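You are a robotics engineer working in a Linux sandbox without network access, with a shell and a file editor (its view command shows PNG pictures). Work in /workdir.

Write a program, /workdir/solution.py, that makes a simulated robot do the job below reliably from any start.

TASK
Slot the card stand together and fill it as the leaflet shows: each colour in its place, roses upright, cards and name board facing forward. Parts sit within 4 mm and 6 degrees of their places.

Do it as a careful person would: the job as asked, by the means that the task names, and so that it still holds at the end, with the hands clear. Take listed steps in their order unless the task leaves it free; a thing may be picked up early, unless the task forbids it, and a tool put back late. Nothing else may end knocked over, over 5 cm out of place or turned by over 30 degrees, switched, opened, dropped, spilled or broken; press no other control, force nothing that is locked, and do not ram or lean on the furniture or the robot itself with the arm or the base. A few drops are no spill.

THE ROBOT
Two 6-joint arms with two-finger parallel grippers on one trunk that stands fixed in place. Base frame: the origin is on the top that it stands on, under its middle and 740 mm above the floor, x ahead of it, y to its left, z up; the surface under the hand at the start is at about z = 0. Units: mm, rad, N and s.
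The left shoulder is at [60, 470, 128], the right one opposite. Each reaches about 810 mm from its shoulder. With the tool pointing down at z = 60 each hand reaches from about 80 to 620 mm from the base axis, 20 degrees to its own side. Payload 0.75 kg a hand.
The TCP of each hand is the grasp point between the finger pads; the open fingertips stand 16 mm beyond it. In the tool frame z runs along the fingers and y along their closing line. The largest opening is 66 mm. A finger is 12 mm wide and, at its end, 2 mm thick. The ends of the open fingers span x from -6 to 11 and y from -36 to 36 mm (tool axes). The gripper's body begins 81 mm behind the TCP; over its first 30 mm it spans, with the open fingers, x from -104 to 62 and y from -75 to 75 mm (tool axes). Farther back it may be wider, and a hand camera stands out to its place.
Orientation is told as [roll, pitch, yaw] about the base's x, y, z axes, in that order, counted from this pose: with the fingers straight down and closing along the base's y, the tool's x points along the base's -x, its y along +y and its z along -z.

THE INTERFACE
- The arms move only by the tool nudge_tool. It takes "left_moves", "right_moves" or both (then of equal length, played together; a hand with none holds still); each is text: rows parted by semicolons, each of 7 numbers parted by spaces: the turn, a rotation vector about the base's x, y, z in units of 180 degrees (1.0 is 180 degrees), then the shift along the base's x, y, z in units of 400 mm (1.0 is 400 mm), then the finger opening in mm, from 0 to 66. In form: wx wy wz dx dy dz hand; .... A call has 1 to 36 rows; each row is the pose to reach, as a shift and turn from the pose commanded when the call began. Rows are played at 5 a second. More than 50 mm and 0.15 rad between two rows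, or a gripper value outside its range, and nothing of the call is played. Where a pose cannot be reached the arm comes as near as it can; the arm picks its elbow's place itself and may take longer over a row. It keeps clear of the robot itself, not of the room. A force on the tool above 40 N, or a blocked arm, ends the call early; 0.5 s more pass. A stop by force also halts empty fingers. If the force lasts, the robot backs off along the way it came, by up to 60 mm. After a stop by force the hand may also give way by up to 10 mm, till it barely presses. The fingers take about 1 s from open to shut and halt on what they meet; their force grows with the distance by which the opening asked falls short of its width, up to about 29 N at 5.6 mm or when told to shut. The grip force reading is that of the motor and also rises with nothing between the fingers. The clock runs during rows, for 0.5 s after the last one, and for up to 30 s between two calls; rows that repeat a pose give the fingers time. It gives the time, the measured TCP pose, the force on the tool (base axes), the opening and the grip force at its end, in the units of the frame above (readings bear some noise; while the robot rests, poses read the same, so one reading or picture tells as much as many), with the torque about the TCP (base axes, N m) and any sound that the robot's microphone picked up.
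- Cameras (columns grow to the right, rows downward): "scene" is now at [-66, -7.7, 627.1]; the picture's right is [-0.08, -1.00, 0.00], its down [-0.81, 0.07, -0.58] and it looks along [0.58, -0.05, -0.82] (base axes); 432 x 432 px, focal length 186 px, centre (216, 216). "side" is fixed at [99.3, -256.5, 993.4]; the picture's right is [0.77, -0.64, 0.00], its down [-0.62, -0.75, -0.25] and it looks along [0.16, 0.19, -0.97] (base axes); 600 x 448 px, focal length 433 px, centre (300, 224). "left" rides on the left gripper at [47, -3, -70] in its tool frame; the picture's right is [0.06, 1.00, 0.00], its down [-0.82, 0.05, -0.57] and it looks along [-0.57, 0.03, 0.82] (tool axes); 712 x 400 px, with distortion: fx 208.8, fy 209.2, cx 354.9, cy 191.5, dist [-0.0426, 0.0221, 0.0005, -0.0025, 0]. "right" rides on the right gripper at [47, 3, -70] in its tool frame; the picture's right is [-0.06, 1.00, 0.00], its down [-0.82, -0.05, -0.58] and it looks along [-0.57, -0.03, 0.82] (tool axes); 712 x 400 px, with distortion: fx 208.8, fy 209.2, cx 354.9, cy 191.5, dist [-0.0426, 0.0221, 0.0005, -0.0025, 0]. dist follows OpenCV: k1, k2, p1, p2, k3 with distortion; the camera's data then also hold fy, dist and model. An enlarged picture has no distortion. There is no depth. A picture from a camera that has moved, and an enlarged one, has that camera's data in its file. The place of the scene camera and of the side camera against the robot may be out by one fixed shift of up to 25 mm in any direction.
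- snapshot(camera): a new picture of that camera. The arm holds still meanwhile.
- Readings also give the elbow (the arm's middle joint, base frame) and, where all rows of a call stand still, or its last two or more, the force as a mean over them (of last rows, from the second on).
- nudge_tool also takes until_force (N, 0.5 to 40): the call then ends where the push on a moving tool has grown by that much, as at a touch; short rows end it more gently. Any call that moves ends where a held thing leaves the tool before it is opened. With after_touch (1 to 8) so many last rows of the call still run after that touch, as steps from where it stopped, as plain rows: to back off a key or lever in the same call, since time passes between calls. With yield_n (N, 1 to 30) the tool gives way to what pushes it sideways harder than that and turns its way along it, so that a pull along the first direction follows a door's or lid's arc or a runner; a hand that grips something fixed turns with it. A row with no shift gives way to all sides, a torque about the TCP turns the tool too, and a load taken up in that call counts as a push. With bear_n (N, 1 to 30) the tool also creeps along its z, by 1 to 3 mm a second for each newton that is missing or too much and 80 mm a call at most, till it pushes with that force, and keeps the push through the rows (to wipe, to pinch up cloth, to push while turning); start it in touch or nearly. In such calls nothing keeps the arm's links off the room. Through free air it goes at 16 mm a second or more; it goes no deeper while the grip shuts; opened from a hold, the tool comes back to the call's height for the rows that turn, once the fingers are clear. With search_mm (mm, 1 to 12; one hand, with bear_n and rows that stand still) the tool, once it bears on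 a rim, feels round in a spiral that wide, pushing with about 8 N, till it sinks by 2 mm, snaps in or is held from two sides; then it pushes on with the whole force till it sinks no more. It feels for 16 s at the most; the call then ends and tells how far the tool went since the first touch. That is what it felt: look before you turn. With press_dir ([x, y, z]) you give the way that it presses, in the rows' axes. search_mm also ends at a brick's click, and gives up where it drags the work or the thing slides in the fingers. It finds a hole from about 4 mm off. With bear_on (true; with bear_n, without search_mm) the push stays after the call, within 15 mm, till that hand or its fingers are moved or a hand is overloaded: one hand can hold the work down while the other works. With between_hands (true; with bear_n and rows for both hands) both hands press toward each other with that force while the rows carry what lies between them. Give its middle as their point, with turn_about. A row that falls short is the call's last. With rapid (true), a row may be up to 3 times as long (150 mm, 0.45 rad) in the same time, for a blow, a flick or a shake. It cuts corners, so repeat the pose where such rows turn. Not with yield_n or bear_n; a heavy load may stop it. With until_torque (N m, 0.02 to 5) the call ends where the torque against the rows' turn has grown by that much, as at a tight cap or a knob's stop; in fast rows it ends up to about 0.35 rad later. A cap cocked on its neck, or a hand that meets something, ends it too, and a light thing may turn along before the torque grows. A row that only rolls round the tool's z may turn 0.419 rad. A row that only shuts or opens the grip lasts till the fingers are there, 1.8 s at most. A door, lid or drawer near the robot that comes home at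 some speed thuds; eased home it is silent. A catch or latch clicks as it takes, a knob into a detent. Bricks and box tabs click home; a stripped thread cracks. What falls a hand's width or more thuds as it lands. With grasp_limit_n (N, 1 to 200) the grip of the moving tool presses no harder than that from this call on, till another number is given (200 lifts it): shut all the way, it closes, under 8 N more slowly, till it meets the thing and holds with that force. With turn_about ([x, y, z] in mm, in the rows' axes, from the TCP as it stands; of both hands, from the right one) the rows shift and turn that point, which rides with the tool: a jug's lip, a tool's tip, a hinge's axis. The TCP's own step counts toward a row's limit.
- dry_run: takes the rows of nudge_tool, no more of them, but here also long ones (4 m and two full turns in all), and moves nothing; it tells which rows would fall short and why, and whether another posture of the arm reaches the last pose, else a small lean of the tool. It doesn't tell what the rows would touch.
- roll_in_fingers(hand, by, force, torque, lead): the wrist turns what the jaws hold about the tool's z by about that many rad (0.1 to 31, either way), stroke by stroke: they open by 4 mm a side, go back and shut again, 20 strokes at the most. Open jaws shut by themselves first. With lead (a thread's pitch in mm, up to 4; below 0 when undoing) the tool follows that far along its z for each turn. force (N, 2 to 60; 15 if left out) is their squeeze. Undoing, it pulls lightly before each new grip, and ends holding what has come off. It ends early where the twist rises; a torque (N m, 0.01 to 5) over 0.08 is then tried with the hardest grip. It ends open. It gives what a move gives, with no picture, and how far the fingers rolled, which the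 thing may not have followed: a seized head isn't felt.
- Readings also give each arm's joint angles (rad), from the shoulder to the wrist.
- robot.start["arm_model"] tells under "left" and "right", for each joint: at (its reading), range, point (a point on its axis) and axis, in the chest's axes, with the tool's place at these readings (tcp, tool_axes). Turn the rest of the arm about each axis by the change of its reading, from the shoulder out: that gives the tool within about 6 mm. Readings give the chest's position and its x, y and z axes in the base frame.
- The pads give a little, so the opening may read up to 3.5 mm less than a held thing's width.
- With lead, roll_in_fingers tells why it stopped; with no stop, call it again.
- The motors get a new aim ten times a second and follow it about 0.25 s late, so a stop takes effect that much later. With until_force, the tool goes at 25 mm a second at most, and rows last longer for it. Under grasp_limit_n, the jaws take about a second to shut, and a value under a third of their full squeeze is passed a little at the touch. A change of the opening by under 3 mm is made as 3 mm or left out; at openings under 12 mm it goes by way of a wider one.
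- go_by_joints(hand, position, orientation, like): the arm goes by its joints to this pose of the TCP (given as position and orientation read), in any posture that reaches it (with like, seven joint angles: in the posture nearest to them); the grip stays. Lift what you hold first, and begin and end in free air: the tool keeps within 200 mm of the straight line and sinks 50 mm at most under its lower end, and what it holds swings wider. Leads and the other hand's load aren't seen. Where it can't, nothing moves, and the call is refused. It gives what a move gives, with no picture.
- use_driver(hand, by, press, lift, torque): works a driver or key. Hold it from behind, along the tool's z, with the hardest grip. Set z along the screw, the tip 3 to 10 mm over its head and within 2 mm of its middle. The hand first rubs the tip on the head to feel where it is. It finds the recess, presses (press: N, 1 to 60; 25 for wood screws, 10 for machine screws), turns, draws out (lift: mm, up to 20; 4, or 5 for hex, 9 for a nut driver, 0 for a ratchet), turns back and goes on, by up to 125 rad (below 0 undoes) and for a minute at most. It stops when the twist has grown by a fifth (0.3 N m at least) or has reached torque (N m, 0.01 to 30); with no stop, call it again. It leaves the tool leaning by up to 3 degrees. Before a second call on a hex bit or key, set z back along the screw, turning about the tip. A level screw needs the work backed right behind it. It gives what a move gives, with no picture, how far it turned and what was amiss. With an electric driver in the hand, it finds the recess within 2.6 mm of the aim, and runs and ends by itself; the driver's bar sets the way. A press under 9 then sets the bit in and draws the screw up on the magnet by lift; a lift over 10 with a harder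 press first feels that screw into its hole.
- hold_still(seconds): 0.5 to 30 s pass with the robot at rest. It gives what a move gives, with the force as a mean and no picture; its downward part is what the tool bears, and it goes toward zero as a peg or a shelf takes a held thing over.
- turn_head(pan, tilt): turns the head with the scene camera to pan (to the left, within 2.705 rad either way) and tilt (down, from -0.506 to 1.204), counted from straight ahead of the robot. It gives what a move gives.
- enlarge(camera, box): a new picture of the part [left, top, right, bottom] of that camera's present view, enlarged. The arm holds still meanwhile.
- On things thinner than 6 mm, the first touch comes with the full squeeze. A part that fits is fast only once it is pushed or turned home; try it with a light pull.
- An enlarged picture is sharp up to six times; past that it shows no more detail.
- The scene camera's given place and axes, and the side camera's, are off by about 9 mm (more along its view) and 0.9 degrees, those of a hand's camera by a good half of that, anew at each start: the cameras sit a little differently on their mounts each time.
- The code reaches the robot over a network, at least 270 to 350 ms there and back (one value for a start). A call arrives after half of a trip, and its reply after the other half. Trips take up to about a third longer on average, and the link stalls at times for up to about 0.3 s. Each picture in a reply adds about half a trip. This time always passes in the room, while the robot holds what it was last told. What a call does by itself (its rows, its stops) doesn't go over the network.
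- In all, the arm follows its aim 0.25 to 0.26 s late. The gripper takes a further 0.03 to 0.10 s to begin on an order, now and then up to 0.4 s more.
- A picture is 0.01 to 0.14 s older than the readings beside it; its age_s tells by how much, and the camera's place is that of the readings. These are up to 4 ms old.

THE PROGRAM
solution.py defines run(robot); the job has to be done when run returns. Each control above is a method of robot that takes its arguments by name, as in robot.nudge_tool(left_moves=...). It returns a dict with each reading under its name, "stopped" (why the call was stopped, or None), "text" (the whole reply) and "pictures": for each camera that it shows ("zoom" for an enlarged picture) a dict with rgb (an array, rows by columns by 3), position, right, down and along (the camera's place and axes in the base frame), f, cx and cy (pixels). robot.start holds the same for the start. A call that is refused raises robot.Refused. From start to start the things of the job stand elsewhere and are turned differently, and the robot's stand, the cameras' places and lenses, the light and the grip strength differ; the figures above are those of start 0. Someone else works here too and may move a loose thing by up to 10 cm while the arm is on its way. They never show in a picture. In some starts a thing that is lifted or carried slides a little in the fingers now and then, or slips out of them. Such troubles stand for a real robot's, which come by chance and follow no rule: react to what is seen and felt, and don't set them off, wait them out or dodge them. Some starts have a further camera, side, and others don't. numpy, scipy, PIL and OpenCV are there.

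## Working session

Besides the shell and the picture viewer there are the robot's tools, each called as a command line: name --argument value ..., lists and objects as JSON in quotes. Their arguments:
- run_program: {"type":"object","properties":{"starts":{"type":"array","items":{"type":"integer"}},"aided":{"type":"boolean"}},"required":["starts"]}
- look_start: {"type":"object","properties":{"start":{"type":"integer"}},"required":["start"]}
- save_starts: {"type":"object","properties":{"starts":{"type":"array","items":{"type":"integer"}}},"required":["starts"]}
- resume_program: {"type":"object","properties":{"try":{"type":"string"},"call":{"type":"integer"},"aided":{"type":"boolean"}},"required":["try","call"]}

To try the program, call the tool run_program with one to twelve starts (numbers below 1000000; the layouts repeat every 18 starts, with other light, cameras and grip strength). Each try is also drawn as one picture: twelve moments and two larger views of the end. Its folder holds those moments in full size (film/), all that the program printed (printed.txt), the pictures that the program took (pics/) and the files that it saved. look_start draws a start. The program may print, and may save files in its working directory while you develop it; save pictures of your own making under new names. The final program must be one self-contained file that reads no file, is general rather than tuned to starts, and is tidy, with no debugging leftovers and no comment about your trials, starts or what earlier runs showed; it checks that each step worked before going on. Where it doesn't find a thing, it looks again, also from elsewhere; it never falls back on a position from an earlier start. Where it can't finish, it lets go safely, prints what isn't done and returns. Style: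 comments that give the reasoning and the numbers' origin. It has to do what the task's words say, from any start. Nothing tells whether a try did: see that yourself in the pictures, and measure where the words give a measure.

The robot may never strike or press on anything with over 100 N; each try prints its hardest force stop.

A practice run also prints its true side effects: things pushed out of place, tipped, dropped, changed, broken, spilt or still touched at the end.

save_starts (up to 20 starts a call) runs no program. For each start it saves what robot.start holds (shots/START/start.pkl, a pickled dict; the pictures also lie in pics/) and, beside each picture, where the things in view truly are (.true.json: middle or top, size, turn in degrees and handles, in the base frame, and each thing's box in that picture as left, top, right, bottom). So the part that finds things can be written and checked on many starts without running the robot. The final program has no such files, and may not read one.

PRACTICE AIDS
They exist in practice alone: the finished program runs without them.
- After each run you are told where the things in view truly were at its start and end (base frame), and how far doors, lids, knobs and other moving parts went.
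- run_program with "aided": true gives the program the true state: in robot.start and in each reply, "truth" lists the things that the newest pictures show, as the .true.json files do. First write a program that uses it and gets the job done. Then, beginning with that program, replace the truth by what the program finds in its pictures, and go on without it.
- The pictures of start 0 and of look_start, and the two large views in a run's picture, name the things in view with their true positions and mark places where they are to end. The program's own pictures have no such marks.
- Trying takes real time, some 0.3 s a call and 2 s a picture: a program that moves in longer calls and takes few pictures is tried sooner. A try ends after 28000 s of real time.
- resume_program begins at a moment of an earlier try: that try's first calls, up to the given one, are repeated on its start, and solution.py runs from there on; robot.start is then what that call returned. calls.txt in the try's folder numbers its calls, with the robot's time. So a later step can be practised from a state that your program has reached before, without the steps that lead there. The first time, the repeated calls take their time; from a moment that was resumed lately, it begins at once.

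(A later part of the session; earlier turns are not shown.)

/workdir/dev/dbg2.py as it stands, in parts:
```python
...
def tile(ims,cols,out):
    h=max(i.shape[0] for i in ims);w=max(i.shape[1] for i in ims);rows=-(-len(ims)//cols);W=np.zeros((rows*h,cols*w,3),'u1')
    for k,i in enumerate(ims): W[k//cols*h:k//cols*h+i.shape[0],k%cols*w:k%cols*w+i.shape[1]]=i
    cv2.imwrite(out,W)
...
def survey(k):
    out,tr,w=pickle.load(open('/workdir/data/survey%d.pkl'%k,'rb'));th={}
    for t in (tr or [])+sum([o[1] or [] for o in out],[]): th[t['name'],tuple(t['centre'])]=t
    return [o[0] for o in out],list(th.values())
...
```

```bash
cd /workdir/dev; cat p4_arm.py
```

```text
# ----------------------------------------------------------------------------
# Arms. Link lengths are those of robot.start["arm_model"]. The readings are off by
# fixed errors (of the arm's mount and of each joint's zero), which the fit learns.
# ----------------------------------------------------------------------------

SHOULDER = np.array([60.0, 470, 128])
# For each joint: the step to it from the one before, and its axis.
JOINTS = [((0, 0, 0), 2), ((0, 0, 0), 1), ((60, 0, 300), 1), ((0, 0, 0), 2), ((0, 0, 300), 1), ((0, 0, 0), 2)]
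UPPER, LOWER, WRIST = np.hypot(60, 300), 300.0, 200.0
ZERO_DOUBT = (1.6, 0.6, 0.6, 3.5, 2.0, 2.2)     # degrees; the wrist is off by most
# Within the joints' ranges, and clear of a straight elbow or wrist.
JOINT_LOW = np.array([-2.6, -1.5, 0.33, -1.9, 0.25, -3.0])
JOINT_HIGH = np.array([2.6, 1.17, 2.85, 1.9, 2.15, 3.0])
DOWN = np.diag([-1.0, 1, -1])       # the tool's axes at roll = pitch = yaw = 0
# Friction holds a joint this far (rad) behind its command, whichever way it goes.
DEAD_BAND = np.array([3, 11, 6, 4, 5, 4]) / 1000
LEVERS = np.array([500, 500, 400, 200, 250, 120])   # mm that the hand or its load goes for a radian


def link_poses(angles):
    """Each joint's pose against the one before; angles may be a stack of postures."""
    angles = np.asarray(angles, float)
    links = np.zeros(angles.shape + (4, 4)) + np.eye(4)
    for joint, (step, axis) in enumerate(JOINTS):
        i, j = (axis + 1) % 3, (axis + 2) % 3
        link = links[..., joint, :, :]
        link[..., i, i] = link[..., j, j] = np.cos(angles[..., joint])
        link[..., j, i] = np.sin(angles[..., joint])
        link[..., i, j] = -link[..., j, i]
        link[..., :3, 3] = step
    return links


def chain_poses(mount, angles):
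    """Poses of the six links and of the tool."""
    links = np.moveaxis(link_poses(angles), -3, 0)
    return list(itertools.accumulate([mount, *links, pose((0, 0, WRIST))], np.matmul))[1:]


def joint_angles(mount, tools):
    """The elbow-up posture for each tool pose; out of reach, the elbow comes out straight."""
    local = inv(mount) @ tools
    wrist = local[..., :3, 3] - WRIST * local[..., :3, 2]
    far = np.linalg.norm(wrist, axis=-1)
    lean = np.arctan2(np.hypot(wrist[..., 0], wrist[..., 1]), wrist[..., 2])
    at_shoulder, at_wrist = (np.arccos(np.clip((a * a + far ** 2 - b * b) / (2 * a * far), -1, 1))
                             for a, b in ((UPPER, LOWER), (LOWER, UPPER)))
    angles = np.zeros(far.shape + (6,))
    angles[..., 0] = np.arctan2(wrist[..., 1], wrist[..., 0])
    angles[..., 1] = lean - at_shoulder - np.arctan2(60, 300)
    angles[..., 2] = lean + at_wrist - angles[..., 1]
    rest = np.swapaxes(chain_poses(np.eye(4), angles)[2][..., :3, :3], -1, -2) @ local[..., :3, :3]
    angles[..., 3] = np.arctan2(rest[..., 1, 2], rest[..., 0, 2])
    angles[..., 4] = np.arccos(np.clip(rest[..., 2, 2], -1, 1))
    angles[..., 5] = np.arctan2(rest[..., 2, 1], -rest[..., 2, 0])
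    return angles


def slack(angles):
    """How far (rad) a posture is inside the limits."""
    return np.minimum(angles - JOINT_LOW, JOINT_HIGH - angles).min(-1)


def camera_pose(picture):
    axes = Rotation.from_matrix(np.c_[picture["right"], picture["down"], picture["along"]]).as_matrix()
    return pose(picture["position"], axes)


class Stopped(Exception):
    """A move was cut short by a force on the tool."""


class Arm:
    def __init__(self, model, name, start):
        self.model, self.name = model, name
        self.side = 1 if name == "left" else -1
        self.shoulder = pose(SHOULDER * [1, self.side, 1])
        self.mount = parent = model.add(Frame("mount", None, self.shoulder), spread(2.5, (0.4, 0.4, 0.8)))
        self.links, self.zeros = [], []
        for (_, axis), doubt in zip(JOINTS, ZERO_DOUBT):
            self.links.append(model.add(Frame("link", parent, np.eye(4))))
            parent = model.add(Frame("zero", self.links[-1], np.eye(4)), spread(0, doubt), free=[3 + axis])
            self.zeros.append(parent)
        flange = model.add(Frame("flange", parent, pose((0, 0, WRIST))))
        self.hand = model.add(Frame("hand", flange, np.eye(4)), self.WOBBLE)
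        self.aim = self.tool_reading(start)
        self.lens = inv(self.aim) @ camera_pose(start["pictures"][name])
        self.camera = model.add(Frame(name, self.hand, self.lens), spread(4, 0.5))
        self.fingers = [model.add(Frame("finger", self.hand, np.eye(4), FINGERS[side])) for side in (1, -1)]
        for finger, side in zip(self.fingers, (1, -1)):
            model.add(Frame("root", finger, np.eye(4), FINGER_ROOTS[side]))
        for parent, shape in ((self.hand, PALM), (self.zeros[3], FOREARM), (self.zeros[1], UPPER_ARM)):
            model.add(Frame("arm", parent, np.eye(4), shape))
        self.angles = joint_angles(self.shoulder, self.aim)
        # The rows count from the commanded pose, which no reading tells: it is kept here.
        self.aim[:3, :3] = DOWN
        self.wanted = self.angles           # the posture that the last command was to give
        self.way = np.zeros(6)              # the way in which each joint went last
        self.sag = np.array([0, 0, 0, 0, 0.0, 0])   # by how much the command has to make up for gravity
        self.opening = WIDEST
        self.held = None
        self.read(start)

    WOBBLE = spread(0.35, 0.08)     # what the fixed errors leave unexplained

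    def tool_reading(self, reply):
        axes = Rotation.from_euler("xyz", reply[self.name + "_orientation"]).as_matrix()
        return pose(reply[self.name + "_position"], axes @ DOWN)

    def set_tool(self, reading):
        before = chain_poses(self.shoulder, self.angles)[-1]
        moved = np.linalg.norm(twist(inv(before) @ reading) * [1, 1, 1, 200, 200, 200])
        self.model.fade(self.hand, np.exp(-(moved + 1) / 150), self.WOBBLE)
        self.angles = joint_angles(self.shoulder, reading)
        self.set_links(self.angles)

    def set_links(self, angles):
        for link, local in zip(self.links, link_poses(angles)):
            link.local = local

    def read(self, reply):
        self.set_tool(self.tool_reading(reply))
        self.width = reply[self.name + "_width"]
        self.force = np.array(reply[self.name + "_force"], float)
        for finger, side in zip(self.fingers, (1, -1)):
            finger.local = pose((0, side * self.width / 2, 0))

    @property
    def zero_errors(self):
        return np.array([turn_vector(zero.local)[axis] for zero, (_, axis) in zip(self.zeros, JOINTS)])

    def posture(self, tools):
        """The joint readings at which the tool truly has these poses."""
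        return joint_angles(self.mount.world, tools @ inv(self.hand.local)) - self.zero_errors

    def chain(self, angles):
        """Where the links and the tool truly are at these joint readings."""
        poses = chain_poses(self.mount.world, angles + self.zero_errors)
        return poses[:-1] + [poses[-1] @ self.hand.local]

    def command(self, angles):
        """The pose to ask for so that the joints go on to these readings."""
        step = angles - self.wanted
        self.way = np.where(abs(step) > 3e-4, np.sign(step), self.way)
        self.wanted = angles
        return chain_poses(self.shoulder, angles + self.sag + self.way * DEAD_BAND)[-1]

    def rows(self, aims):
        """The text for nudge_tool that leads through these commanded poses."""
        steps = [np.r_[turn_vector(aim[:3, :3] @ self.aim[:3, :3].T) / np.pi, (aim - self.aim)[:3, 3] / 400]
                 for aim in aims]
        return ";".join(" ".join(f"{value:.6f}" for value in step) + f" {self.opening:.1f}" for step in steps)

    def bulk(self, postures, width, load=None):
        """The pieces of forearm, hand and load at each posture."""
        poses = self.chain(postures)
        hand = hand_pieces(width) if load is None else np.r_[hand_pieces(width), load]
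        return np.concatenate([carried(poses[3], FOREARM.solid), carried(poses[-1], hand)], 1)

    @property
    def load(self):
        return None if self.held is None else apply(self.held.local, self.held.shape.solid)


def spaced(first, last, step, turn_step):
    """Poses from after the first to the last, in even steps of at most this size."""
    way = twist(inv(first) @ last)
    count = int(np.ceil(max(np.linalg.norm(way[:3]) / step, np.linalg.norm(way[3:]) / turn_step, 1e-6)))
    return [between(first, last, (k + 1) / count) for k in range(count)]


class Cell:
    """The robot with its cameras, and the model that is kept in step with it."""

    def __init__(self, robot):
        self.robot, self.model = robot, Model()
        start = robot.start
        self.left, self.right = self.arms = [Arm(self.model, name, start) for name in ("left", "right")]
        self.scene = self.model.add(Frame("scene", None, camera_pose(start["pictures"]["scene"])), spread(13, 0.8))
        self.lenses = {camera: View(start["pictures"][camera.name], camera)
                       for camera in (self.scene, self.left.camera, self.right.camera)}

    def other(self, arm):
        return self.arms[arm is self.left]

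    def play(self, arm, aims):
        """Send commanded poses, with rows put in between where they are far apart."""
        aims = [step for before, aim in zip([arm.aim] + aims, aims) for step in spaced(before, aim, 45, 0.14)]
        # 20 rows turn by less than half a turn, so the rotation vectors never wrap.
        for first in range(0, len(aims), 20):
            batch = aims[first:first + 20]
            reply = self.robot.nudge_tool(**{arm.name + "_moves": arm.rows(batch)})
            arm.aim = batch[-1]
            for each in self.arms:
                each.read(reply)
            if reply["stopped"]:
                say('STOPPED', reply['text'])  #DEV
                arm.wanted, arm.way = arm.angles, np.zeros(6)
                arm.aim = arm.command(arm.angles)
                raise Stopped(reply["stopped"])

    def follow(self, arm, postures):
        self.play(arm, [arm.command(angles) for angles in postures])

    def line(self, arm, goal, step=12):
        """Move the tool straight to a true pose."""
        self.follow(arm, arm.posture(np.array(spaced(arm.chain(arm.wanted)[-1], goal, step, 0.1))))

    def slide(self, arm, shift, step=12):
        """Shift the tool from where it was last sent."""
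        self.line(arm, shifted(arm.chain(arm.wanted)[-1], shift), step)

    def grip(self, arm, opening):
        arm.opening = opening
        self.play(arm, [arm.aim] * 2)

    def dip(self, arm, goal, back):
        """Draw back by a vector, then come in to a goal. Coming in the same way each time
        leaves the joints' friction in the same state, so what is missed once can be made
        up for the next time. Joints that this would hardly move are drawn back further."""
        far = np.linalg.norm(back)
        rests = np.r_[np.arange(far, 6, -5), 4, 2, 0]
        way_in = arm.posture(np.array([shifted(goal, back * rest / far) for rest in rests]))
        travel = way_in[-1] - way_in[0]
        further = np.where(travel < -1e-3, 1, -1) * np.maximum(DEAD_BAND - abs(travel), 0)
        way_in += np.outer(np.clip(2 * rests / far - 1, 0, 1), further)
        way_out = np.linspace(arm.wanted, way_in[0], 4)[1:]
        self.follow(arm, [*way_out, *way_in])

    def settle(self, arm, goal, back, points, tolerance, tries=5):
        """Dip until points of the tool are as near to their goals as the tolerance (mm) asks:
        one figure across the dip and one along it."""
        for count in range(tries):
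            self.dip(arm, goal, back)
            misses = apply(goal, points) - apply(arm.hand.world, points)
            along = misses @ unit(back)
            across = np.linalg.norm(misses - np.outer(along, unit(back)), axis=1)
            say('  dip across', across, 'along', along, 'joints', (arm.wanted - arm.angles) * 1000, 'way', arm.way.astype(int), 'sag', arm.sag * 1000)  #DEV
            if count == tries - 1 or (across.max() < tolerance[0] and abs(along).max() < tolerance[1]):
                return across.max()
            arm.sag = np.clip(arm.sag + (1 if count == 0 else 0.7) * (arm.wanted - arm.angles), -0.06, 0.06)

    def picture(self, camera, points=None):
        """An enlarged picture that shows these points, or else the whole view."""
        lens = self.lenses[camera]
        corner, size = (np.zeros(2), lens.size) if points is None else lens.window(points)
        reply = self.robot.enlarge(camera=camera.name, box=[int(round(edge)) for edge in (*corner, *corner + size)])
        picture = reply["pictures"]["zoom"]
        for arm in self.arms:
            if camera is arm.camera:
                # The arm creeps between readings; the picture tells where it was by then.
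                arm.set_tool(camera_pose(picture) @ inv(arm.lens))
        return View(picture, camera)
```

```bash
cd /workdir/dev; cat p5_plan.py p6_find.py p7_job.py
```

```text
# ----------------------------------------------------------------------------
# Planning: which hand takes a part where, and how the arms get about
# ----------------------------------------------------------------------------

@dataclass(eq=False)
class Kind:
    """How a kind of part is held: by its two faces, near its top edge."""
    shape: Shape
    thickness: float
    opening: float          # of the fingers as they come; the part's neighbours leave no more room
    holds: list             # places for the fingertips: (mm along the part, height)
    lever: float            # how far (mm) off its centre of gravity a hold counts as poor
    rise: float             # the lift that gets it clear of its slot
    either_way: bool = False
    along: tuple = (1, 0, 0)
    balance: float = 0.0    # where the centre of gravity is, along the part

    def grasps(self):
        """Tool poses in the part's frame, and what speaks against each."""
        tools, costs = [], []
        along, deepest = np.array(self.along, float), min(height for _, height in self.holds)
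        for (spot, height), tilt, flip in itertools.product(self.holds, np.arange(-50, 51, 10), (1, -1)):
            upright = np.c_[flip * along, np.cross(-UP, flip * along), -UP]
            tool = pose(spot * along + height * UP, turn(np.cross(UP, along) * tilt * DEG) @ upright)
            tools.append(tool @ pose(-TIP))
            shallow = min(height - deepest, 4) / 8
            costs.append(((spot - self.balance) / self.lever) ** 2 + (tilt / 40) ** 2 + shallow)
        tools, costs = np.array(tools), np.array(costs)
        free = clearance(carried(tools, PALM.solid), self.shape.solid).min(1) > 8
        return tools[free], costs[free]

    @property
    def feet(self):
        """Two points of the lower edge that tell how well the part is lined up."""
        return np.outer((-1, 1), self.along) * min(self.shape.high @ self.along, PANEL_X)


def top_holds(spots, heights):
    return list(itertools.product(spots, heights))


LONG_SPOTS = (-70, -45, -20, 0, 20, 45, 70)
PANEL_KIND = Kind(PANEL, 6, 26, [(20, 62), (-5, 40), (52, 85), (-35, 22)], 35, 45, along=(0, 1, 0), balance=20)
RAIL_KIND = Kind(RAIL, 6, 22, top_holds(LONG_SPOTS, [26]), 35, 60, either_way=True)
BOARD_KIND = Kind(BOARD, 6, 22, top_holds(LONG_SPOTS, [24]), 35, 60)
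LEDGE_KIND = Kind(LEDGE, 26, 44, top_holds(LONG_SPOTS, [21]), 28, 60, either_way=True)
CARD_KIND = Kind(CARD, 3, 24, top_holds((-34, -17, 0, 17, 34), [77, 81]), 60, 45)


class Part(Frame):
    def __init__(self, name, parent, local, kind, colour):
        super().__init__(name, parent, local, kind.shape, colour)
        self.kind = kind


@dataclass
class Seat:
    """A place in the stand."""
    name: str
    parts: list         # any of these may go there
    supports: list      # what it rests on
    local: np.ndarray   # where it is in the frame of the base
    gates: tuple        # heights above it at which the part catches unless it is lined up
    early: float = 1.0  # the fingers let go this much above it
    lean: float = 0.0   # the part comes in leaning forward by this much


@dataclass
class Plan:
    cost: float
    part: Part
    arm: Arm
    grasp: np.ndarray
    facing: np.ndarray              # the part's pose in its seat: as it is, or turned round
    regrasp: np.ndarray = None      # the other hand's grasp, where the first cannot reach the seat
    meeting: np.ndarray = None      # the part's pose as it changes hands


class Blocked(Exception):
    """No free way was found."""


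APPROACH = 70.0     # the hand comes and goes along its fingers over this length
HOVER = 4.0         # a part is lined up this much above its first gate
DIP = 22.0          # longer than the shoulder's dead band
HAND_GAP = 14.0     # between the two hands as a part changes hands
MARGIN = 12.0       # on the way, a hand runs up to about 6 mm off its path
# How much more room each piece of Arm.bulk is given, the less well its size is known.
PADDING = np.array([12, 0, 1, 1, 0, 1, 1, 4, 4, 4, 4])
TABLE_TOP = box(-900, 900, -900, 900, -99, 0)
# The scene camera's pole and head; each arm's foot plate and turret.
TRUNK = [taper((-50, 50, -50, 50), (-95, -25, -30, 30), 0, 540), box(-150, 40, -100, 100, 540, 720),
         *(piece + SHOULDER * [1, side, 0] for side in (1, -1) for piece in
           (box(-95, 95, -95, 95, 0, 25), taper((-65, 65, -65, 65), (-50, 50, -50, 50), 25, 165)))]
# Other jobs' things lie about: low ones anywhere, tall ones beyond the arms' bases.
CLUTTER = [box(-900, 900, -900, 900, -99, 25), box(-900, 900, 650, 900, 0, 250), box(-900, 900, -900, -650, 0, 250)]


def release_width(kind):
    """Under 12 mm the fingers would open by way of a wider opening anyway."""
    return max(kind.thickness + 6, 12)


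def parked(arm):
    """A posture that leaves the table free, for the other arm and for the scene camera."""
    return joint_angles(arm.shoulder, pose((300, 500 * arm.side, 330), DOWN))


def facing_camera(arm, target, heading, elevation, distance):
    """The tool pose at which the hand's camera sees a point just beyond the fingertips.
    Elevation counts from straight down; the wrist hardly rolls."""
    axes = Rotation.from_euler("yz", [10 * DEG - elevation, heading]).as_matrix() @ DOWN
    sight = axes @ [-np.sin(10 * DEG), 0, np.cos(10 * DEG)]
    return pose(target - distance * sight - axes @ arm.lens[:3, 3], axes)


class Planner:
    def __init__(self, cell):
        self.cell = cell
        self.things = []        # frames of all things whose places are known
        self.walls = []         # pieces for the leaflets
        self.random = np.random.default_rng(0)

    def obstacles(self, without=None):
        held = [arm.held for arm in self.cell.arms]
        things = [apply(thing.world, thing.shape.solid) for thing in self.things
                  if thing is not without and thing not in held]
        return np.concatenate([np.array([TABLE_TOP, *TRUNK, *self.walls]), *things])

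    def surroundings(self, arm):
        """All that an arm has to pass on its way."""
        other = self.cell.other(arm)
        bulk = other.bulk(other.wanted[None], max(other.width, other.opening), other.load)[0]
        return np.concatenate([self.obstacles(), CLUTTER, bulk])

    @staticmethod
    def room(arm, postures, width, fixed, load=None):
        free = clearance(arm.bulk(postures, width, load), fixed)
        free[:, :len(PADDING)] -= PADDING
        return free.min(1)

    def strain(self, arm, stops, fixed):
        """What speaks against each of a list of courses, inf where it is impossible.
        A course has one pose from each stop: (tool poses, opening of the fingers)."""
        postures = [arm.posture(tools) for tools, _ in stops]
        spare = np.min([slack(angles) for angles in postures], axis=0)
        room = np.where(spare > 0, 9.0, 0)
        for angles, (_, width) in zip(postures, stops):
            left = room > 1
            room[left] = np.minimum(room[left], self.room(arm, angles[left], width, fixed))
        return np.where(room > 1, ((9 - room) / 6) ** 2 + (np.maximum(0.25 - spare, 0) / 0.2) ** 2, np.inf)

    def taking(self, arm, part):
        kind = part.kind
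        tools = part.world @ kind.grasps[0]
        stops = [(backed(tools, far), kind.opening) for far in (0, APPROACH / 2, APPROACH)]
        stops.append((shifted(tools, UP * kind.rise), kind.thickness))
        return self.strain(arm, stops, self.obstacles(part))

    def placing(self, arm, part, seat, target):
        kind = part.kind
        tools = shifted(target, UP * seat.early) @ kind.grasps[0]
        stops = [(shifted(tools, UP * height), kind.thickness) for height in (0, seat.gates[0] + HOVER + DIP)]
        stops += [(backed(tools, far), release_width(kind)) for far in (20, APPROACH)]
        return self.strain(arm, stops, self.obstacles(part))

    def choose(self, seat, target, parts):
        """The best way to bring one of the parts to a seat: with one hand if that is possible."""
        kind = parts[0].kind
        tools, poor = kind.grasps
        facings = [flat(0, 0, yaw) for yaw in (0, np.pi)[:1 + kind.either_way]]
        takes = {(arm, part): self.taking(arm, part) + poor for arm in self.cell.arms for part in parts}
        places = {arm: np.array([self.placing(arm, parts[0], seat, target @ facing) for facing in facings])
                  for arm in self.cell.arms}
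        plans = []
        for (arm, part), take in takes.items():
            costs = take + places[arm]
            facing, index = np.unravel_index(costs.argmin(), costs.shape)
            plans.append(Plan(costs.min(), part, arm, tools[index], facings[facing]))
        best = min(plans, key=lambda plan: plan.cost)
        for (arm, part), take in takes.items():
            if best.cost > 6:
                place = places[self.cell.other(arm)]
                for cost, first, second in self.pairs(kind, take, place.min(0) + poor, best.cost - 3):
                    meeting = self.meeting(arm, part, tools[first], tools[second])
                    if meeting is not None:
                        best = Plan(cost + 3, part, arm, tools[first], facings[place[:, second].argmin()],
                                    tools[second], meeting)
                        break
        if np.isinf(best.cost):
            raise Blocked("no grasp reaches both the part and its place")
        return best

    @staticmethod
    def pairs(kind, give, take, most):
        """Pairs of grasps that leave room for both hands at once, the best first."""
        tools = kind.grasps[0]
        hand = hand_pieces(kind.opening)
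        found = []
        for first in np.argsort(give)[:40]:
            seconds = np.flatnonzero(give[first] + take < most)
            if len(seconds):
                free = clearance(carried(tools[seconds], hand), apply(tools[first], hand), HAND_GAP + 1).min(1)
                found += [(give[first] + take[second], first, second) for second in seconds[free > HAND_GAP]]
        return sorted(found)[:25]

    def meeting(self, giver, part, give, take):
        """A pose in mid-air, as low as may be, at which both hands can hold the part."""
        taker, kind = self.cell.other(giver), part.kind
        centres = np.array(list(itertools.product((140, 210, 280, 350, 420), (-110, 0, 110), (110, 170, 230, 290))))
        roll_axis = np.cross(UP, kind.along)
        rolls = [(yaw, roll) for yaw in np.arange(0, 360, 30) for roll in (-20, 0, 20)]
        poses = np.repeat([pose(rotation=UP * yaw * DEG) @ pose(rotation=roll_axis * roll * DEG)
                           @ pose(-UP * kind.shape.high[2] / 2) for yaw, roll in rolls], len(centres), axis=0)
        poses[:, :3, 3] += np.tile(centres, (len(rolls), 1))
        costs = poses[:, 2, 3] / 150 + 8 * (1 - poses[:, 2, 2])
        fixed = np.concatenate([self.obstacles(part), CLUTTER])
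        courses = [(arm, arm.posture(backed(poses @ grasp, far)))
                   for arm, grasp in ((giver, give), (taker, take)) for far in (0, APPROACH)]
        spare = np.min([slack(postures) for _, postures in courses], axis=0)
        costs += np.where(spare > 0.05, (np.maximum(0.35 - spare, 0) / 0.2) ** 2, np.inf)
        rows = np.argsort(costs)[:min(np.isfinite(costs).sum(), 120)]
        rows = rows[clearance(carried(poses[rows], kind.shape.solid), fixed).min(1) > 25]
        for arm, postures in courses:
            rows = rows[self.room(arm, postures[rows], kind.opening, fixed) > 20]
        for row in rows:
            bulk = giver.bulk(courses[0][1][row][None], kind.opening)[0]
            if self.room(taker, courses[2][1][row][None], kind.opening, bulk)[0] > HAND_GAP - 5:
                return poses[row]
        return None

    def route(self, arm, goal):
        """Postures to go straight between (in joint angles) so as to get to a goal."""
        fixed, load = self.surroundings(arm), arm.load
        width = arm.width if arm.held else max(arm.width, arm.opening)
        ends = np.array([arm.wanted, goal])
        end_room = self.room(arm, ends, width, fixed, load)
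        if end_room[1] < 1:
            raise Blocked("the goal is taken")

        def free(postures):
            # Close to the ends there need be no more room than there is at them.
            far = np.linalg.norm((postures[:, None] - ends) * LEVERS, axis=2)
            need = np.minimum(MARGIN, (end_room - 1.5 + 0.08 * far).min(1))
            return self.room(arm, postures, width, fixed, load) >= need

        @functools.cache
        def passable(a, b):
            return free(np.linspace(nodes[a], nodes[b], int(lengths[a, b] / 12) + 2)).all()

        nodes = [parked(arm)]
        for tool in arm.chain(ends)[-1]:
            inward = unit((arm.shoulder - tool)[:3, 3] * [1, 1, 0])
            tools = [shifted(tool, UP * rise + inward * pull) for rise in (35, 80, 150) for pull in (0, 60, 140)]
            nodes += list(arm.posture(np.array(tools + [backed(tool, 50), backed(tool, 120)])))
        nodes = np.array(nodes)
        mixes = self.random.random((30, 6))
        nodes = np.r_[nodes, mixes * self.random.choice(nodes, 30) + (1 - mixes) * self.random.choice(nodes, 30)]
        nodes = np.r_[ends, nodes[(slack(nodes) > 0) & free(nodes)]]
        lengths = np.linalg.norm((nodes[:, None] - nodes) * LEVERS, axis=2) + 50
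        while True:
            totals, before = dijkstra(lengths, indices=1, return_predecessors=True)
            if np.isinf(totals[0]):
                raise Blocked("no free way")
            path = [0]
            while path[-1] != 1:
                path.append(before[path[-1]])
            closed = next((leg for leg in zip(path, path[1:]) if not passable(*sorted(leg))), None)
            if closed is None:
                return nodes[path]
            lengths[closed] = lengths[closed[::-1]] = np.inf


# ----------------------------------------------------------------------------
# Finding things: a coarse search of the table by colour, then the fit to edges
# ----------------------------------------------------------------------------

GRID = 4.0                              # mm between the places that are tried
YAWS = np.arange(0, 360, 4) * DEG       # 4 degrees leave the end of a ledge 4 mm off at most
WORKPLACE = box(-60, 660, -560, 480, 0, 0)      # what either hand can reach


def balanced(view, pixels):
    """The picture as it would be if the table, which most of these pixels show, had its usual colour."""
    seen = view.colours(pixels[view.inside(pixels)][:, None])[:, 0]
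    bluish = seen[seen[:, 2] > 1.1 * seen[:, 0]]
    return view.image * TABLE / np.median(bluish if len(bluish) > 20 else seen, axis=0)


def likeness(image, colours):
    """0 to 1: how well each pixel suits the nearest of some colours, in light or shade."""
    shades = tones(image)
    misses = [((shades - tones(np.array(colour) * shade)) ** 2).sum(-1) for colour in colours for shade in (0.5, 0.85)]
    return np.exp(-np.min(misses, axis=0) / (2 * 0.2 ** 2)).astype(np.float32)


def probes(body, root):
    """Points inside a body, and points just beside its foot and its top, in the root's frame
    but with their true heights. From any side, one of each such pair is seen past the body."""
    shape, local = body.shape, flat(0, 0, -yaw_of(root.world)) @ shifted(body.world, -root.world[:3, 3] * [1, 1, 0])
    random = np.random.default_rng(0)
    pieces = random.choice(shape.pieces, 24, p=(sizes := np.ptp(shape.pieces, axis=1).prod(1)) / sizes.sum())
    inside = apply(local, np.einsum("nk,nkd->nd", random.dirichlet([0.3] * 8, 24), pieces))
    corners = apply(local, shape.corners)
    low, high = corners.min(0) - (7, 7, 0), corners.max(0) + (7, 7, 0)
    beside = []
    for axis, end in itertools.product((0, 1), (low, high)):
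        for share in (0.1, 0.37, 0.63, 0.9) if high[1 - axis] - low[1 - axis] > 60 else (0.35, 0.65):
            beside.append(np.where(np.arange(2) == axis, end[:2], (low + share * (high - low))[:2]))
    return inside, [((*point, low[2]), (*point, high[2])) for point in beside]


def likely_poses(view, root, palettes, region, count):
    """The places and turns on the table at which a group of bodies best suits a picture's
    colours. palettes gives the colours that each of the bodies may have."""
    pad = 60
    xs, ys = (np.arange(low - pad * GRID, high + pad * GRID, GRID) for low, high in
              zip(region.min(0)[:2], region.max(0)[:2]))
    table = np.stack([*np.meshgrid(xs, ys, indexing="ij"), np.zeros((len(xs), len(ys)))], -1)
    to_camera = inv(view.camera.world)
    image = balanced(view, view.project(apply(to_camera, table[pad:-pad:4, pad:-pad:4].reshape(-1, 3))))
    likenesses = {palette: likeness(image, palette) for palette in set(palettes.values())}

    @functools.cache
    def level(palette, height):
        pixels = view.project(apply(to_camera, table + UP * height)).astype(np.float32)
        return cv2.remap(likenesses[palette], pixels, None, cv2.INTER_LINEAR, borderValue=0.3)

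    def under(palette, point):
        i, j = np.round(point[:2] / GRID).astype(int) + pad
        return level(palette, round(point[2] / 8) * 8)[i:len(xs) - 2 * pad + i, j:len(ys) - 2 * pad + j]

    patterns = [(palette, *probes(body, root)) for body, palette in palettes.items()]
    peaks = []
    for yaw in YAWS:
        score, turned = 0, flat(0, 0, yaw)
        for palette, inside, beside in patterns:
            score = score + sum(under(palette, point) for point in apply(turned, inside)) / len(inside)
            score -= 0.6 * sum(np.minimum(under(palette, foot), under(palette, top))
                               for foot, top in apply(turned, beside)) / len(beside)
        tops = np.argwhere(score >= cv2.dilate(score, np.ones((7, 7))))
        peaks += sorted(((score[i, j], xs[i + pad], ys[j + pad], yaw) for i, j in tops), reverse=True)[:count]
    found = []
    for score, x, y, yaw in sorted(peaks, reverse=True):
        if all(np.hypot(x - other[0], y - other[1]) > 20 or np.cos(yaw - other[2]) < 0.95 for other in found):
            found.append((x, y, yaw, score / len(patterns)))
            if len(found) == count:
                break
    return found


# ----------------------------------------------------------------------------
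# The job
# ----------------------------------------------------------------------------

# The leaflet's steps 6 to 8, as seen from the front: the back row first, left before right.
CARD_ORDER = ("purple", "red", "blue", "green", "pink", "yellow")
# Where the panels' seats put the bottoms of the crosspieces: (y, z) in the frame of the base.
RAIL_AT, BOARD_AT = (54.4, 94), (-59, 20)
LEDGES_AT = {"front": (-36.2, 23), "middle": (-3.6, 53), "back": (29.0, 83)}


def seats_of(kit):
    """The leaflet's steps. A seat's supports are the seats filled before it."""
    panels = [Seat(f"{name} panel", kit["panels"], [], pose((x, 0, PANEL_FOOT)), (13,), early=1.5)
              for name, x in (("left", -PANEL_X), ("right", PANEL_X))]
    # The rail passes the posts' tops, then its notches go over the seats.
    rail = Seat("back rail", kit["rail"], panels, pose((0, *RAIL_AT)), (30, 14))
    # A ledge passes the post behind it, then the one in front; then its notches go over the seats.
    ledges = [Seat(f"{name} ledge", kit["ledges"], panels, pose((0, *at)), (45, 15, 7))
              for name, at in LEDGES_AT.items()]
    # Upright, the finger behind the back ledge would not fit in front of the rail.
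    ledges[2].lean, ledges[2].early, ledges[2].gates = 8 * DEG, 2, (41, 15, 7)
    # The finger behind the board meets the front ledge if it goes all the way down.
    board = Seat("name board", kit["board"], panels, pose((0, *BOARD_AT)), (18, 6), early=2.5)
    places = [(ledge, x) for ledge in ledges[::-1] for x in (-CARD_X, CARD_X)]
    cards = [Seat(f"{colour} card", kit[colour], [ledge], ledge.local @ pose((x, 0, LEDGE.high[2] - CARD_DEPTH)),
                  (CARD_DEPTH,), early=4) for colour, (ledge, x) in zip(CARD_ORDER, places)]
    return [*panels, rail, *ledges, board, *cards]
```

```bash
cd /workdir/dev; cat h_dev.py dbg2.py run.sh mk.sh x7.py x8.py t7.py t10.py
```

```text
# ---- dev helpers
import pickle,time,os,sys
np.set_printoptions(suppress=True,linewidth=250,precision=2)
LOG=open('log.txt','w')
def say(*a): print(*a,file=LOG,flush=True)
def tw(p): t=twist(p);return np.r_[t[:3],t[3:]/DEG].round(2)
def dg(t): return np.r_[t[:3],t[3:]/DEG].round(2)
COUNT=[0]
def draw(model,view,bodies,tag=''):
    im=view.rgb[...,::-1].copy();im=(255*(im/255.)**.8).astype('u1')
    s=model.samples(view,bodies,spacing=8,most=16) if bodies else []
    if len(s):
        p,q=edge_candidates(view,s,5);o,m=nearest(p,q,np.zeros(len(s)),1.0)
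        for u,k in zip(s.pixel,m): cv2.circle(im,tuple((u*8).round().astype(int)),7,(0,255,0) if k>.2 else (0,0,255),-1,cv2.LINE_AA,3)
    os.makedirs('fit',exist_ok=True);COUNT[0]+=1;cv2.imwrite('fit/%03d_%s.jpg'%(COUNT[0],tag.replace(' ','_')),im,[cv2.IMWRITE_JPEG_QUALITY,88]);return COUNT[0]
def scene_from_truth(m,truth):
    fl=spread([1,1,0],[0,0,.7]);B={};th={}
    for t in truth: th.setdefault(t['name'],[]).append(t)
    F=lambda t,z=0:flat(t['centre'][0],t['centre'][1],t['yaw']*DEG,z)
    def add(n,par,loc,sh,col,sg): B[n]=m.add((Part if isinstance(sh,Kind) else Frame)(n,par,loc,sh,col),sg);return B[n]
    b=F(th['card stand base'][0])
    if -b[:2,1]@[-.7,1]<0: b=b@flat(0,0,np.pi)
    add('base',None,b,BASE,DARK_WOOD,fl)
    ps=th['stepped side panel'];c=np.mean([p['centre'] for p in ps],0)
    pb=add('pb',None,flat(c[0],c[1],ps[0]['yaw']*DEG),PANEL_BLOCK,DARK_WOOD,fl)
    kit={'panels':[add('panel%d'%k,pb,pose((x,0,5)),PANEL_KIND,PALE_WOOD,spread([.4,1,0],[0,.3,.3])) for k,x in enumerate((22,-22))]}
    kit['ledges']=[add('ledge%d'%k,None,F(t),LEDGE_KIND,PALE_WOOD,fl) for k,t in enumerate(th['card ledge'])]
    c=np.mean([th['name board'][0]['centre'],th['back rail'][0]['centre']],0)
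    bb=add('bb',None,flat(c[0],c[1],th['name board'][0]['yaw']*DEG),BOARD_BLOCK,DARK_WOOD,fl)
    kit['board']=[add('board',bb,pose((0,-21,5)),BOARD_KIND,TEAL,spread([1,.4,0],[.5,0,.3]))]
    kit['rail']=[add('rail',bb,pose((0,21,5)),RAIL_KIND,PALE_WOOD,spread([1,.4,0],[.5,0,.3]))]
    cs=th['greeting card'];yw=cs[0]['yaw']*DEG;c=np.mean([p['centre'] for p in cs],0)
    cb=add('cb',None,flat(c[0],c[1],yw)@pose((0,-.8,0)),CARD_BLOCK,DARK_WOOD,fl)
    for (x,y),c in zip([(x,y) for y in(-60,0,60) for x in(-54,54)],['purple','blue','red','pink','yellow','green']):
        kit[c]=[add(c,cb,pose((x,y,5)),CARD_KIND,CARD_COLOURS[c],spread([1,.5,0],[3,0,.3]))]
    return B,kit
def load(k):
    s=pickle.load(open('/workdir/shots/%d/start.pkl'%k,'rb'));th={}
    for f in glob.glob('/workdir/shots/%d/pics/*.true.json'%k):
        j=json.load(open(f));j=j if isinstance(j,list) else j['things']
        for t in j: th[t['name'],tuple(t['centre'])]=t
    s['truth']=list(th.values());return s
class Fake:
    def __init__(s,k): s.start=load(k)
def tile(ims,cols,out):
    h=max(i.shape[0] for i in ims);w=max(i.shape[1] for i in ims);rows=-(-len(ims)//cols);W=np.zeros((rows*h,cols*w,3),'u1')
    for k,i in enumerate(ims): W[k//cols*h:k//cols*h+i.shape[0],k%cols*w:k%cols*w+i.shape[1]]=i
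    cv2.imwrite(out,W)
import glob,json
def survey(k):
    out,tr,w=pickle.load(open('/workdir/data/survey%d.pkl'%k,'rb'));th={}
    for t in (tr or [])+sum([o[1] or [] for o in out],[]): th[t['name'],tuple(t['centre'])]=t
    return [o[0] for o in out],list(th.values())
_load=load
def load(k):
    s=_load(k);s['truth']=survey(k)[1];return s
#!/bin/bash
# usage: dev/run.sh script.py args  -> runs script with all parts prepended (cwd /tmp/w)
s=$(realpath $1); shift; cd /workdir; mkdir -p /tmp/w
cat dev/p[0-9]_*.py dev/h_dev.py dev/dbg2.py $s > /tmp/_t_$$.py; cd /tmp/w; OMP_NUM_THREADS=1 OPENBLAS_NUM_THREADS=1 python3 /tmp/_t_$$.py "$@"; rm /tmp/_t_$$.py
#!/bin/bash
cd /workdir; cat dev/p[0-9]_*.py dev/h_dev.py "$@" > solution.py; python3 -m py_compile solution.py
def grasp_pose(place,along,flip,tilt):
    # tool pose in the part's frame: tip middle at place; along: unit vector of the plate's length
    x=np.array(along,float)*flip;z=-UP;y=np.cross(z,x)
    R=np.c_[x,y,z];R=turn(np.cross(UP,along)*tilt)@R   # tilt>0: wrist toward +along
    return pose(place,R)@pose((-TIP_X,0,-TIP_Z))
def run(robot):
    c=Cell(robot);m=c.model;B=scene_from_truth(m,robot.start['truth']);A=list(B.values());L,R=c.arms
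    jmove(c,L,tool([300,500,330]));jmove(c,R,tool([300,-500,330]))
    pts=lambda *bs:np.vstack([apply(b.world,b.shape.corners) for b in bs])
    look(c,[(c.scene,pts(B['base'],B['cb'],B['panel0'])),(c.scene,pts(B['base'],B['rail'],B['ledge0'],B['ledge1']))],A,'scene')
    base=B['base']
    if base.local[1,1]>0: m.reset(base,None,base.local@flat(0,0,np.pi),spread([1,1,0],[0,0,.5]))
    b=base.world[:3,3]
    for arm in c.arms:
        s=arm.side
        for tg,yaw,el,d in(([280,s*230,20],-40*s,15,330),(b,-70*s,40,300)):
            jmove(c,arm,viewpose(tg,yaw,el,d));look(c,[(arm.camera,)],A+arm.fingers,'cal',[arm.fingers,A])
        look(c,[(arm.camera,apply(arm.hand.world,[[0,45,16],[0,-45,16]])),(arm.camera,pts(base))],A+arm.fingers,'cal',[arm.fingers,A])
        say(arm.name,arm.zero_errors/DEG,tw(inv(arm.shoulder)@arm.mount.local),tw(arm.camera.local@inv(arm.lens)))
        jmove(c,arm,viewpose(b,-75*s,50,430))
    for name,slot in(('panel0',1),('panel1',-1)):
        P=B[name];G=grasp_pose([0,24,58],[0,1,0],-1,-25*DEG)
        L.opening=26;jmove(c,L,viewpose(P.world[:3,3]+[0,0,60],-35,45,260));look(c,[(L.camera,),(L.camera,pts(P))],A,'pre')
        g=P.world@G;back=-g[:3,2]*75;jmove(c,L,shifted(g,back+[0,0,15]));look(c,[(L.camera,)],A,'pre')
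        miss=np.zeros(6);tip=np.array([TIP_X,0,TIP_Z]);c.line(L,shifted(g,back*.15),10)
        for k in range(4):
            g=P.world@G;c.dip(L,g,back*.16,miss);miss=L.miss(g,tip);say('grasp miss',dg(miss),L.force)
            if np.linalg.norm(miss[:3])<1.2 and abs(miss[3:]).max()<.008: break
            c.learn(L,miss,tip)
        look(c,[(L.camera,)],A,'at');say('part in hand before',tw(inv(G)@inv(P.world)@L.hand.world))
        c.grip(L,0);c.grip(L,0);say('width',L.width,L.force)
        m.reset(P,L.hand,inv(L.hand.world)@P.world,spread(1,1));c.line(L,shifted(L.hand.world,[0,0,30]),5);say('width',L.width,L.force)
        look(c,[(L.camera,),(c.scene,pts(P))],A,'held');say('in hand',tw(P.local@G),dg(m.doubt(P,L.hand)))
        h=L.hand.world;c.line(L,shifted(h,[-70,25,80]),15)
        tgt=lambda dz:base.world@pose((70*slot,0,BASE_TOP+dz))
        pre=tgt(110)@inv(P.local);jmove(c,L,shifted(pre,[0,40,0]));c.line(L,tgt(12)@inv(P.local),15)
        def see(tag):
            f=apply(tgt(0),box(-25,25,-80,80,-10,50))
            look(c,[(L.camera,),(R.camera,pts(P,base)),(c.scene,f)],A,tag)
            say('  in hand',tw(P.local@G),'rel',tw(inv(tgt(0))@P.world),'doubt',dg(m.doubt(P,base)),'base',tw(base.world))
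        see('hover');miss=np.zeros(6)
        for k in range(5):
            g=tgt(4)@inv(P.local);pt=P.local[:3,3];c.dip(L,g,UP*12,miss);miss=L.miss(g,pt);say('hover miss',dg(miss),L.force)
            if k==1: see('hover');miss=L.miss(tgt(4)@inv(P.local),pt)
            c.learn(L,miss,pt,.7)
        for k in range(8):
            g=tgt(-5)@inv(P.local);pt=P.local[:3,3];c.dip(L,g,UP*14,miss);miss=L.miss(g,pt);say('try miss',dg(miss),L.force,L.width)
            see('try')
            if (inv(tgt(0))@P.world)[2,3]<-2.5: break
            miss[2:5]=0;c.learn(L,miss,pt,.6)
        c.line(L,tgt(-15)@inv(P.local),3);say(L.force);see('down')
        c.grip(L,20);m.reset(P,base,pose((70*slot,0,5)),spread([.4,1,.5],[.3,1,.3]));c.line(L,shifted(L.hand.world,-L.hand.world[:3,2]*75+[0,0,20]),10)
        look(c,[(L.camera,),(R.camera,pts(P,base)),(c.scene,pts(P,base))],A,'done');say('placed',tw(P.local))
        c.line(L,shifted(L.hand.world,[0,120,40]))
def run(robot):
    c=Cell(robot);out=[]
    for a in c.arms:
        q=parked(a);c.follow(a,[a.wanted+(q-a.wanted)*(1-np.cos(np.pi*k/14))/2 for k in range(1,15)])
    lens=c.lenses[c.scene]
    regs=[box(x0,x1,y0,y1,0,40) for x0,x1 in((-80,320),(260,680)) for y0,y1 in((-620,-150),(-230,230),(150,560))]+[box(500,600,y-260,y+260,0,270) for y in(-120,)]
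    for P in [None]+regs:
        corner,size=(np.zeros(2),lens.size) if P is None else lens.window(P)
        r=robot.enlarge(camera='scene',box=[int(round(e)) for e in(*corner,*corner+size)]);out.append((r['pictures']['zoom'],r.get('truth')))
    r=robot.snapshot(camera='scene')
    pickle.dump((out,r.get('truth'),[a.wanted for a in c.arms]),open('survey.pkl','wb'))
for k in map(int,sys.argv[1:]):
    r=Fake(k);c=Cell(r);pl=Planner(c)
    try: B,kit=scene_from_truth(c.model,r.start['truth'])
    except KeyError as e: print(k,'no',e);continue
    pl.things=list(B.values());seats=seats_of(kit);used=[];out=[];t0=time.process_time()
    for a in c.arms: a.wanted=parked(a)
    for s in seats:
        parts=[p for p in s.parts if p not in used]
        tg=B['base'].world@s.local
        piv=pose((0,-13,7));tg2=tg@piv@pose(rotation=(s.lean,0,0))@inv(piv)
        try: p=pl.choose(s,tg2,parts)
        except Blocked as e: out.append(s.name+' BLOCKED');p=None;part=parts[0]
        if p:
            part=p.part
            def d(g):
                al=np.array(part.kind.along);tip=apply(g,TIP);return '%d/%d/%d'%(tip@al,tip[2],round(np.degrees(np.arcsin(-g[:3,2]@al))))
            out.append('%s %s %.1f %s'%(s.name.split()[0],p.arm.name[0],p.cost,d(p.grasp))+('' if p.regrasp is None else '>'+d(p.regrasp)+'@'+str(p.meeting[:3,3].astype(int))))
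            a=p.arm
            try:
                a.width=a.opening=part.kind.opening;g=part.world@p.grasp;n1=len(pl.route(a,a.posture(backed(g,APPROACH))))
                a.wanted=a.posture(shifted(g,UP*part.kind.rise));a.width=part.kind.thickness;a.held=part;old=part.local;part.local=inv(p.grasp)
                if p.regrasp is not None:
                    pl.route(a,a.posture(p.meeting@p.grasp));a.wanted=a.posture(p.meeting@p.grasp);o=c.other(a);o.width=o.opening=part.kind.opening
                    pl.route(o,o.posture(backed(p.meeting@p.regrasp,APPROACH)));a.held=None;a.wanted=parked(a);a=o;a.wanted=o.posture(p.meeting@p.regrasp);a.held=part;part.local=inv(p.regrasp);a.width=part.kind.thickness
                n2=len(pl.route(a,a.posture(shifted(tg2,UP*(s.gates[0]+HOVER+DIP))@p.facing@inv(part.local))));out[-1]+=' r%d%d'%(n1,n2)
            except Blocked as e: out[-1]+=' ROUTE '+str(e)
            for a in c.arms: a.held=None;a.wanted=parked(a)
        used.append(part);part.parent=B['base'];part.local=s.local
    print(k,'%.1fs'%(time.process_time()-t0),' | '.join(out))
for k in map(int,sys.argv[1:]):
    r=Fake(k);c=Cell(r);B,kit=scene_from_truth(c.model,r.start['truth']);P,T=survey(k);v=View(P[0],c.scene)
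    lf=c.model.add(Frame('leaf',None,flat(0,0,0),LEAFLET,PAPER));B['leaf']=lf
    WOOD=(PALE_WOOD,DARK_WOOD);cards=tuple(CARD_COLOURS.values());out=[];t0=time.process_time()
    for nm,pal,sym in(('base',{B['base']:WOOD},180),('pb',{B[n]:WOOD for n in('pb','panel0','panel1')},360),('bb',{B['board']:(TEAL,),B['rail']:WOOD},360),
        ('cb',{B['cb']:WOOD,**{B[n]:cards for n in CARD_COLOURS}},180),('ledge0',{B['ledge0']:WOOD},180),('leaf',{lf:(PAPER,)},360)):
        f=likely_poses(v,B[nm],pal,WORKPLACE,20)
        if nm=='leaf': out.append('leaf '+' '.join('(%d %d %d %.2f)'%(x,y,np.degrees(a),s) for x,y,a,s in f[:3]));continue
        for n in([nm] if nm!='ledge0' else['ledge0','ledge1','ledge2']):
            w=B[n].world;e=[(np.hypot(x-w[0,3],y-w[1,3]),abs((np.degrees(a-yaw_of(w))+sym/2)%sym-sym/2)) for x,y,a,s in f]
            i=next((i for i,(d,a) in enumerate(e) if d<50 and a<10),None)
            out.append('%s %s'%(n[:2],'NONE' if i is None else '#%d %d/%d %.2f'%(i,*e[i],f[i][3])))
    print(k,'%.1fs'%(time.process_time()-t0),' | '.join(out))
```

```bash
cd /workdir; mkdir -p /tmp/w; cat > /tmp/v1.py <<'E'
k=int(sys.argv[1]);P,T=survey(k)
for p in P: print(p['rgb'].shape,p['f'],p['cx'],p['cy'])
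ims=[p['rgb'][...,::-1] for p in P]
tile([cv2.resize(i,(432,432)) for i in ims],4,'/tmp/w/o.png')
for t in T: print(t)
E
dev/run.sh /tmp/v1.py 4 | cut -c1-220
```

```text
(432, 432, 3) 214.1 216.0 216.0
(432, 432, 3) 513.9 -86.4 -14.4
(432, 432, 3) 411.1 215.0 36.5
(432, 432, 3) 505.4 509.9 0.0
(432, 432, 3) 528.5 -79.0 235.7
(432, 432, 3) 592.9 211.8 240.9
(432, 432, 3) 604.5 511.1 245.6
(432, 432, 3) 494.6 113.2 348.8
{'name': 'card stand base', 'centre': [255.0, 3.0, 10.0], 'size': [224.0, 162.0, 19.0], 'yaw': 105.0, 'tilt': 0, 'foot_top_z': [0.0, 19.0]}
{'name': 'stepped side panel', 'centre': [465.0, 245.0, 64.0], 'size': [6.0, 140.0, 118.0], 'yaw': 142.0, 'tilt': 0, 'foot_top_z': [5.0, 123.0]}
{'name': 'stepped side panel', 'centre': [499.0, 218.0, 64.0], 'size': [6.0, 140.0, 118.0], 'yaw': 142.0, 'tilt': 0, 'foot_top_z': [5.0, 123.0]}
{'name': 'card ledge', 'centre': [106.0, -225.0, 15.0], 'size': [208.0, 26.0, 30.0], 'yaw': 88.0, 'tilt': 0, 'foot_top_z': [0.0, 30.0]}
{'name': 'card ledge', 'centre': [269.0, -274.0, 15.0], 'size': [208.0, 26.0, 30.0], 'yaw': -76.0, 'tilt': 0, 'foot_top_z': [0.0, 30.0]}
{'name': 'card ledge', 'centre': [365.0, -307.0, 15.0], 'size': [208.0, 26.0, 30.0], 'yaw': -89.0, 'tilt': 0, 'foot_top_z': [0.0, 30.0]}
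{'name': 'name board', 'centre': [419.0, -267.0, 21.0], 'size': [208.0, 6.0, 32.0], 'yaw': -86.0, 'tilt': 0, 'foot_top_z': [5.0, 37.0]}
{'name': 'back rail', 'centre': [461.0, -265.0, 25.0], 'size': [208.0, 6.0, 40.0], 'yaw': -86.0, 'tilt': 0, 'foot_top_z': [5.0, 45.0]}
{'name': 'greeting card', 'centre': [280.0, 237.0, 50.0], 'size': [90.0, 3.0, 90.0], 'yaw': -104.0, 'tilt': 3, 'foot_top_z': [5.0, 95.0]}
{'name': 'greeting card', 'centre': [365.0, 327.0, 50.0], 'size': [90.0, 3.0, 90.0], 'yaw': -104.0, 'tilt': 3, 'foot_top_z': [5.0, 95.0]}
{'name': 'greeting card', 'centre': [217.0, 253.0, 50.0], 'size': [90.0, 3.0, 90.0], 'yaw': -104.0, 'tilt': 3, 'foot_top_z': [5.0, 95.0]}
{'name': 'greeting card', 'centre': [333.0, 223.0, 50.0], 'size': [90.0, 3.0, 90.0], 'yaw': -104.0, 'tilt': 3, 'foot_top_z': [5.0, 95.0]}
{'name': 'greeting card', 'centre': [244.0, 358.0, 50.0], 'size': [90.0, 3.0, 90.0], 'yaw': -104.0, 'tilt': 3, 'foot_top_z': [5.0, 95.0]}
{'name': 'greeting card', 'centre': [307.0, 342.0, 50.0], 'size': [90.0, 3.0, 90.0], 'yaw': -104.0, 'tilt': 3, 'foot_top_z': [5.0, 95.0]}
{'name': 'long locking wedge', 'centre': [294.0, 535.0, 11.0], 'size': [54.0, 24.0, 21.0], 'yaw': -90.0, 'tilt': 0, 'foot_top_z': [0.0, 21.0]}
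{'name': 'short locking wedge', 'centre': [294.0, 450.0, 11.0], 'size': [24.0, 42.0, 21.0], 'yaw': -90.0, 'tilt': 0, 'foot_top_z': [0.0, 21.0]}
```

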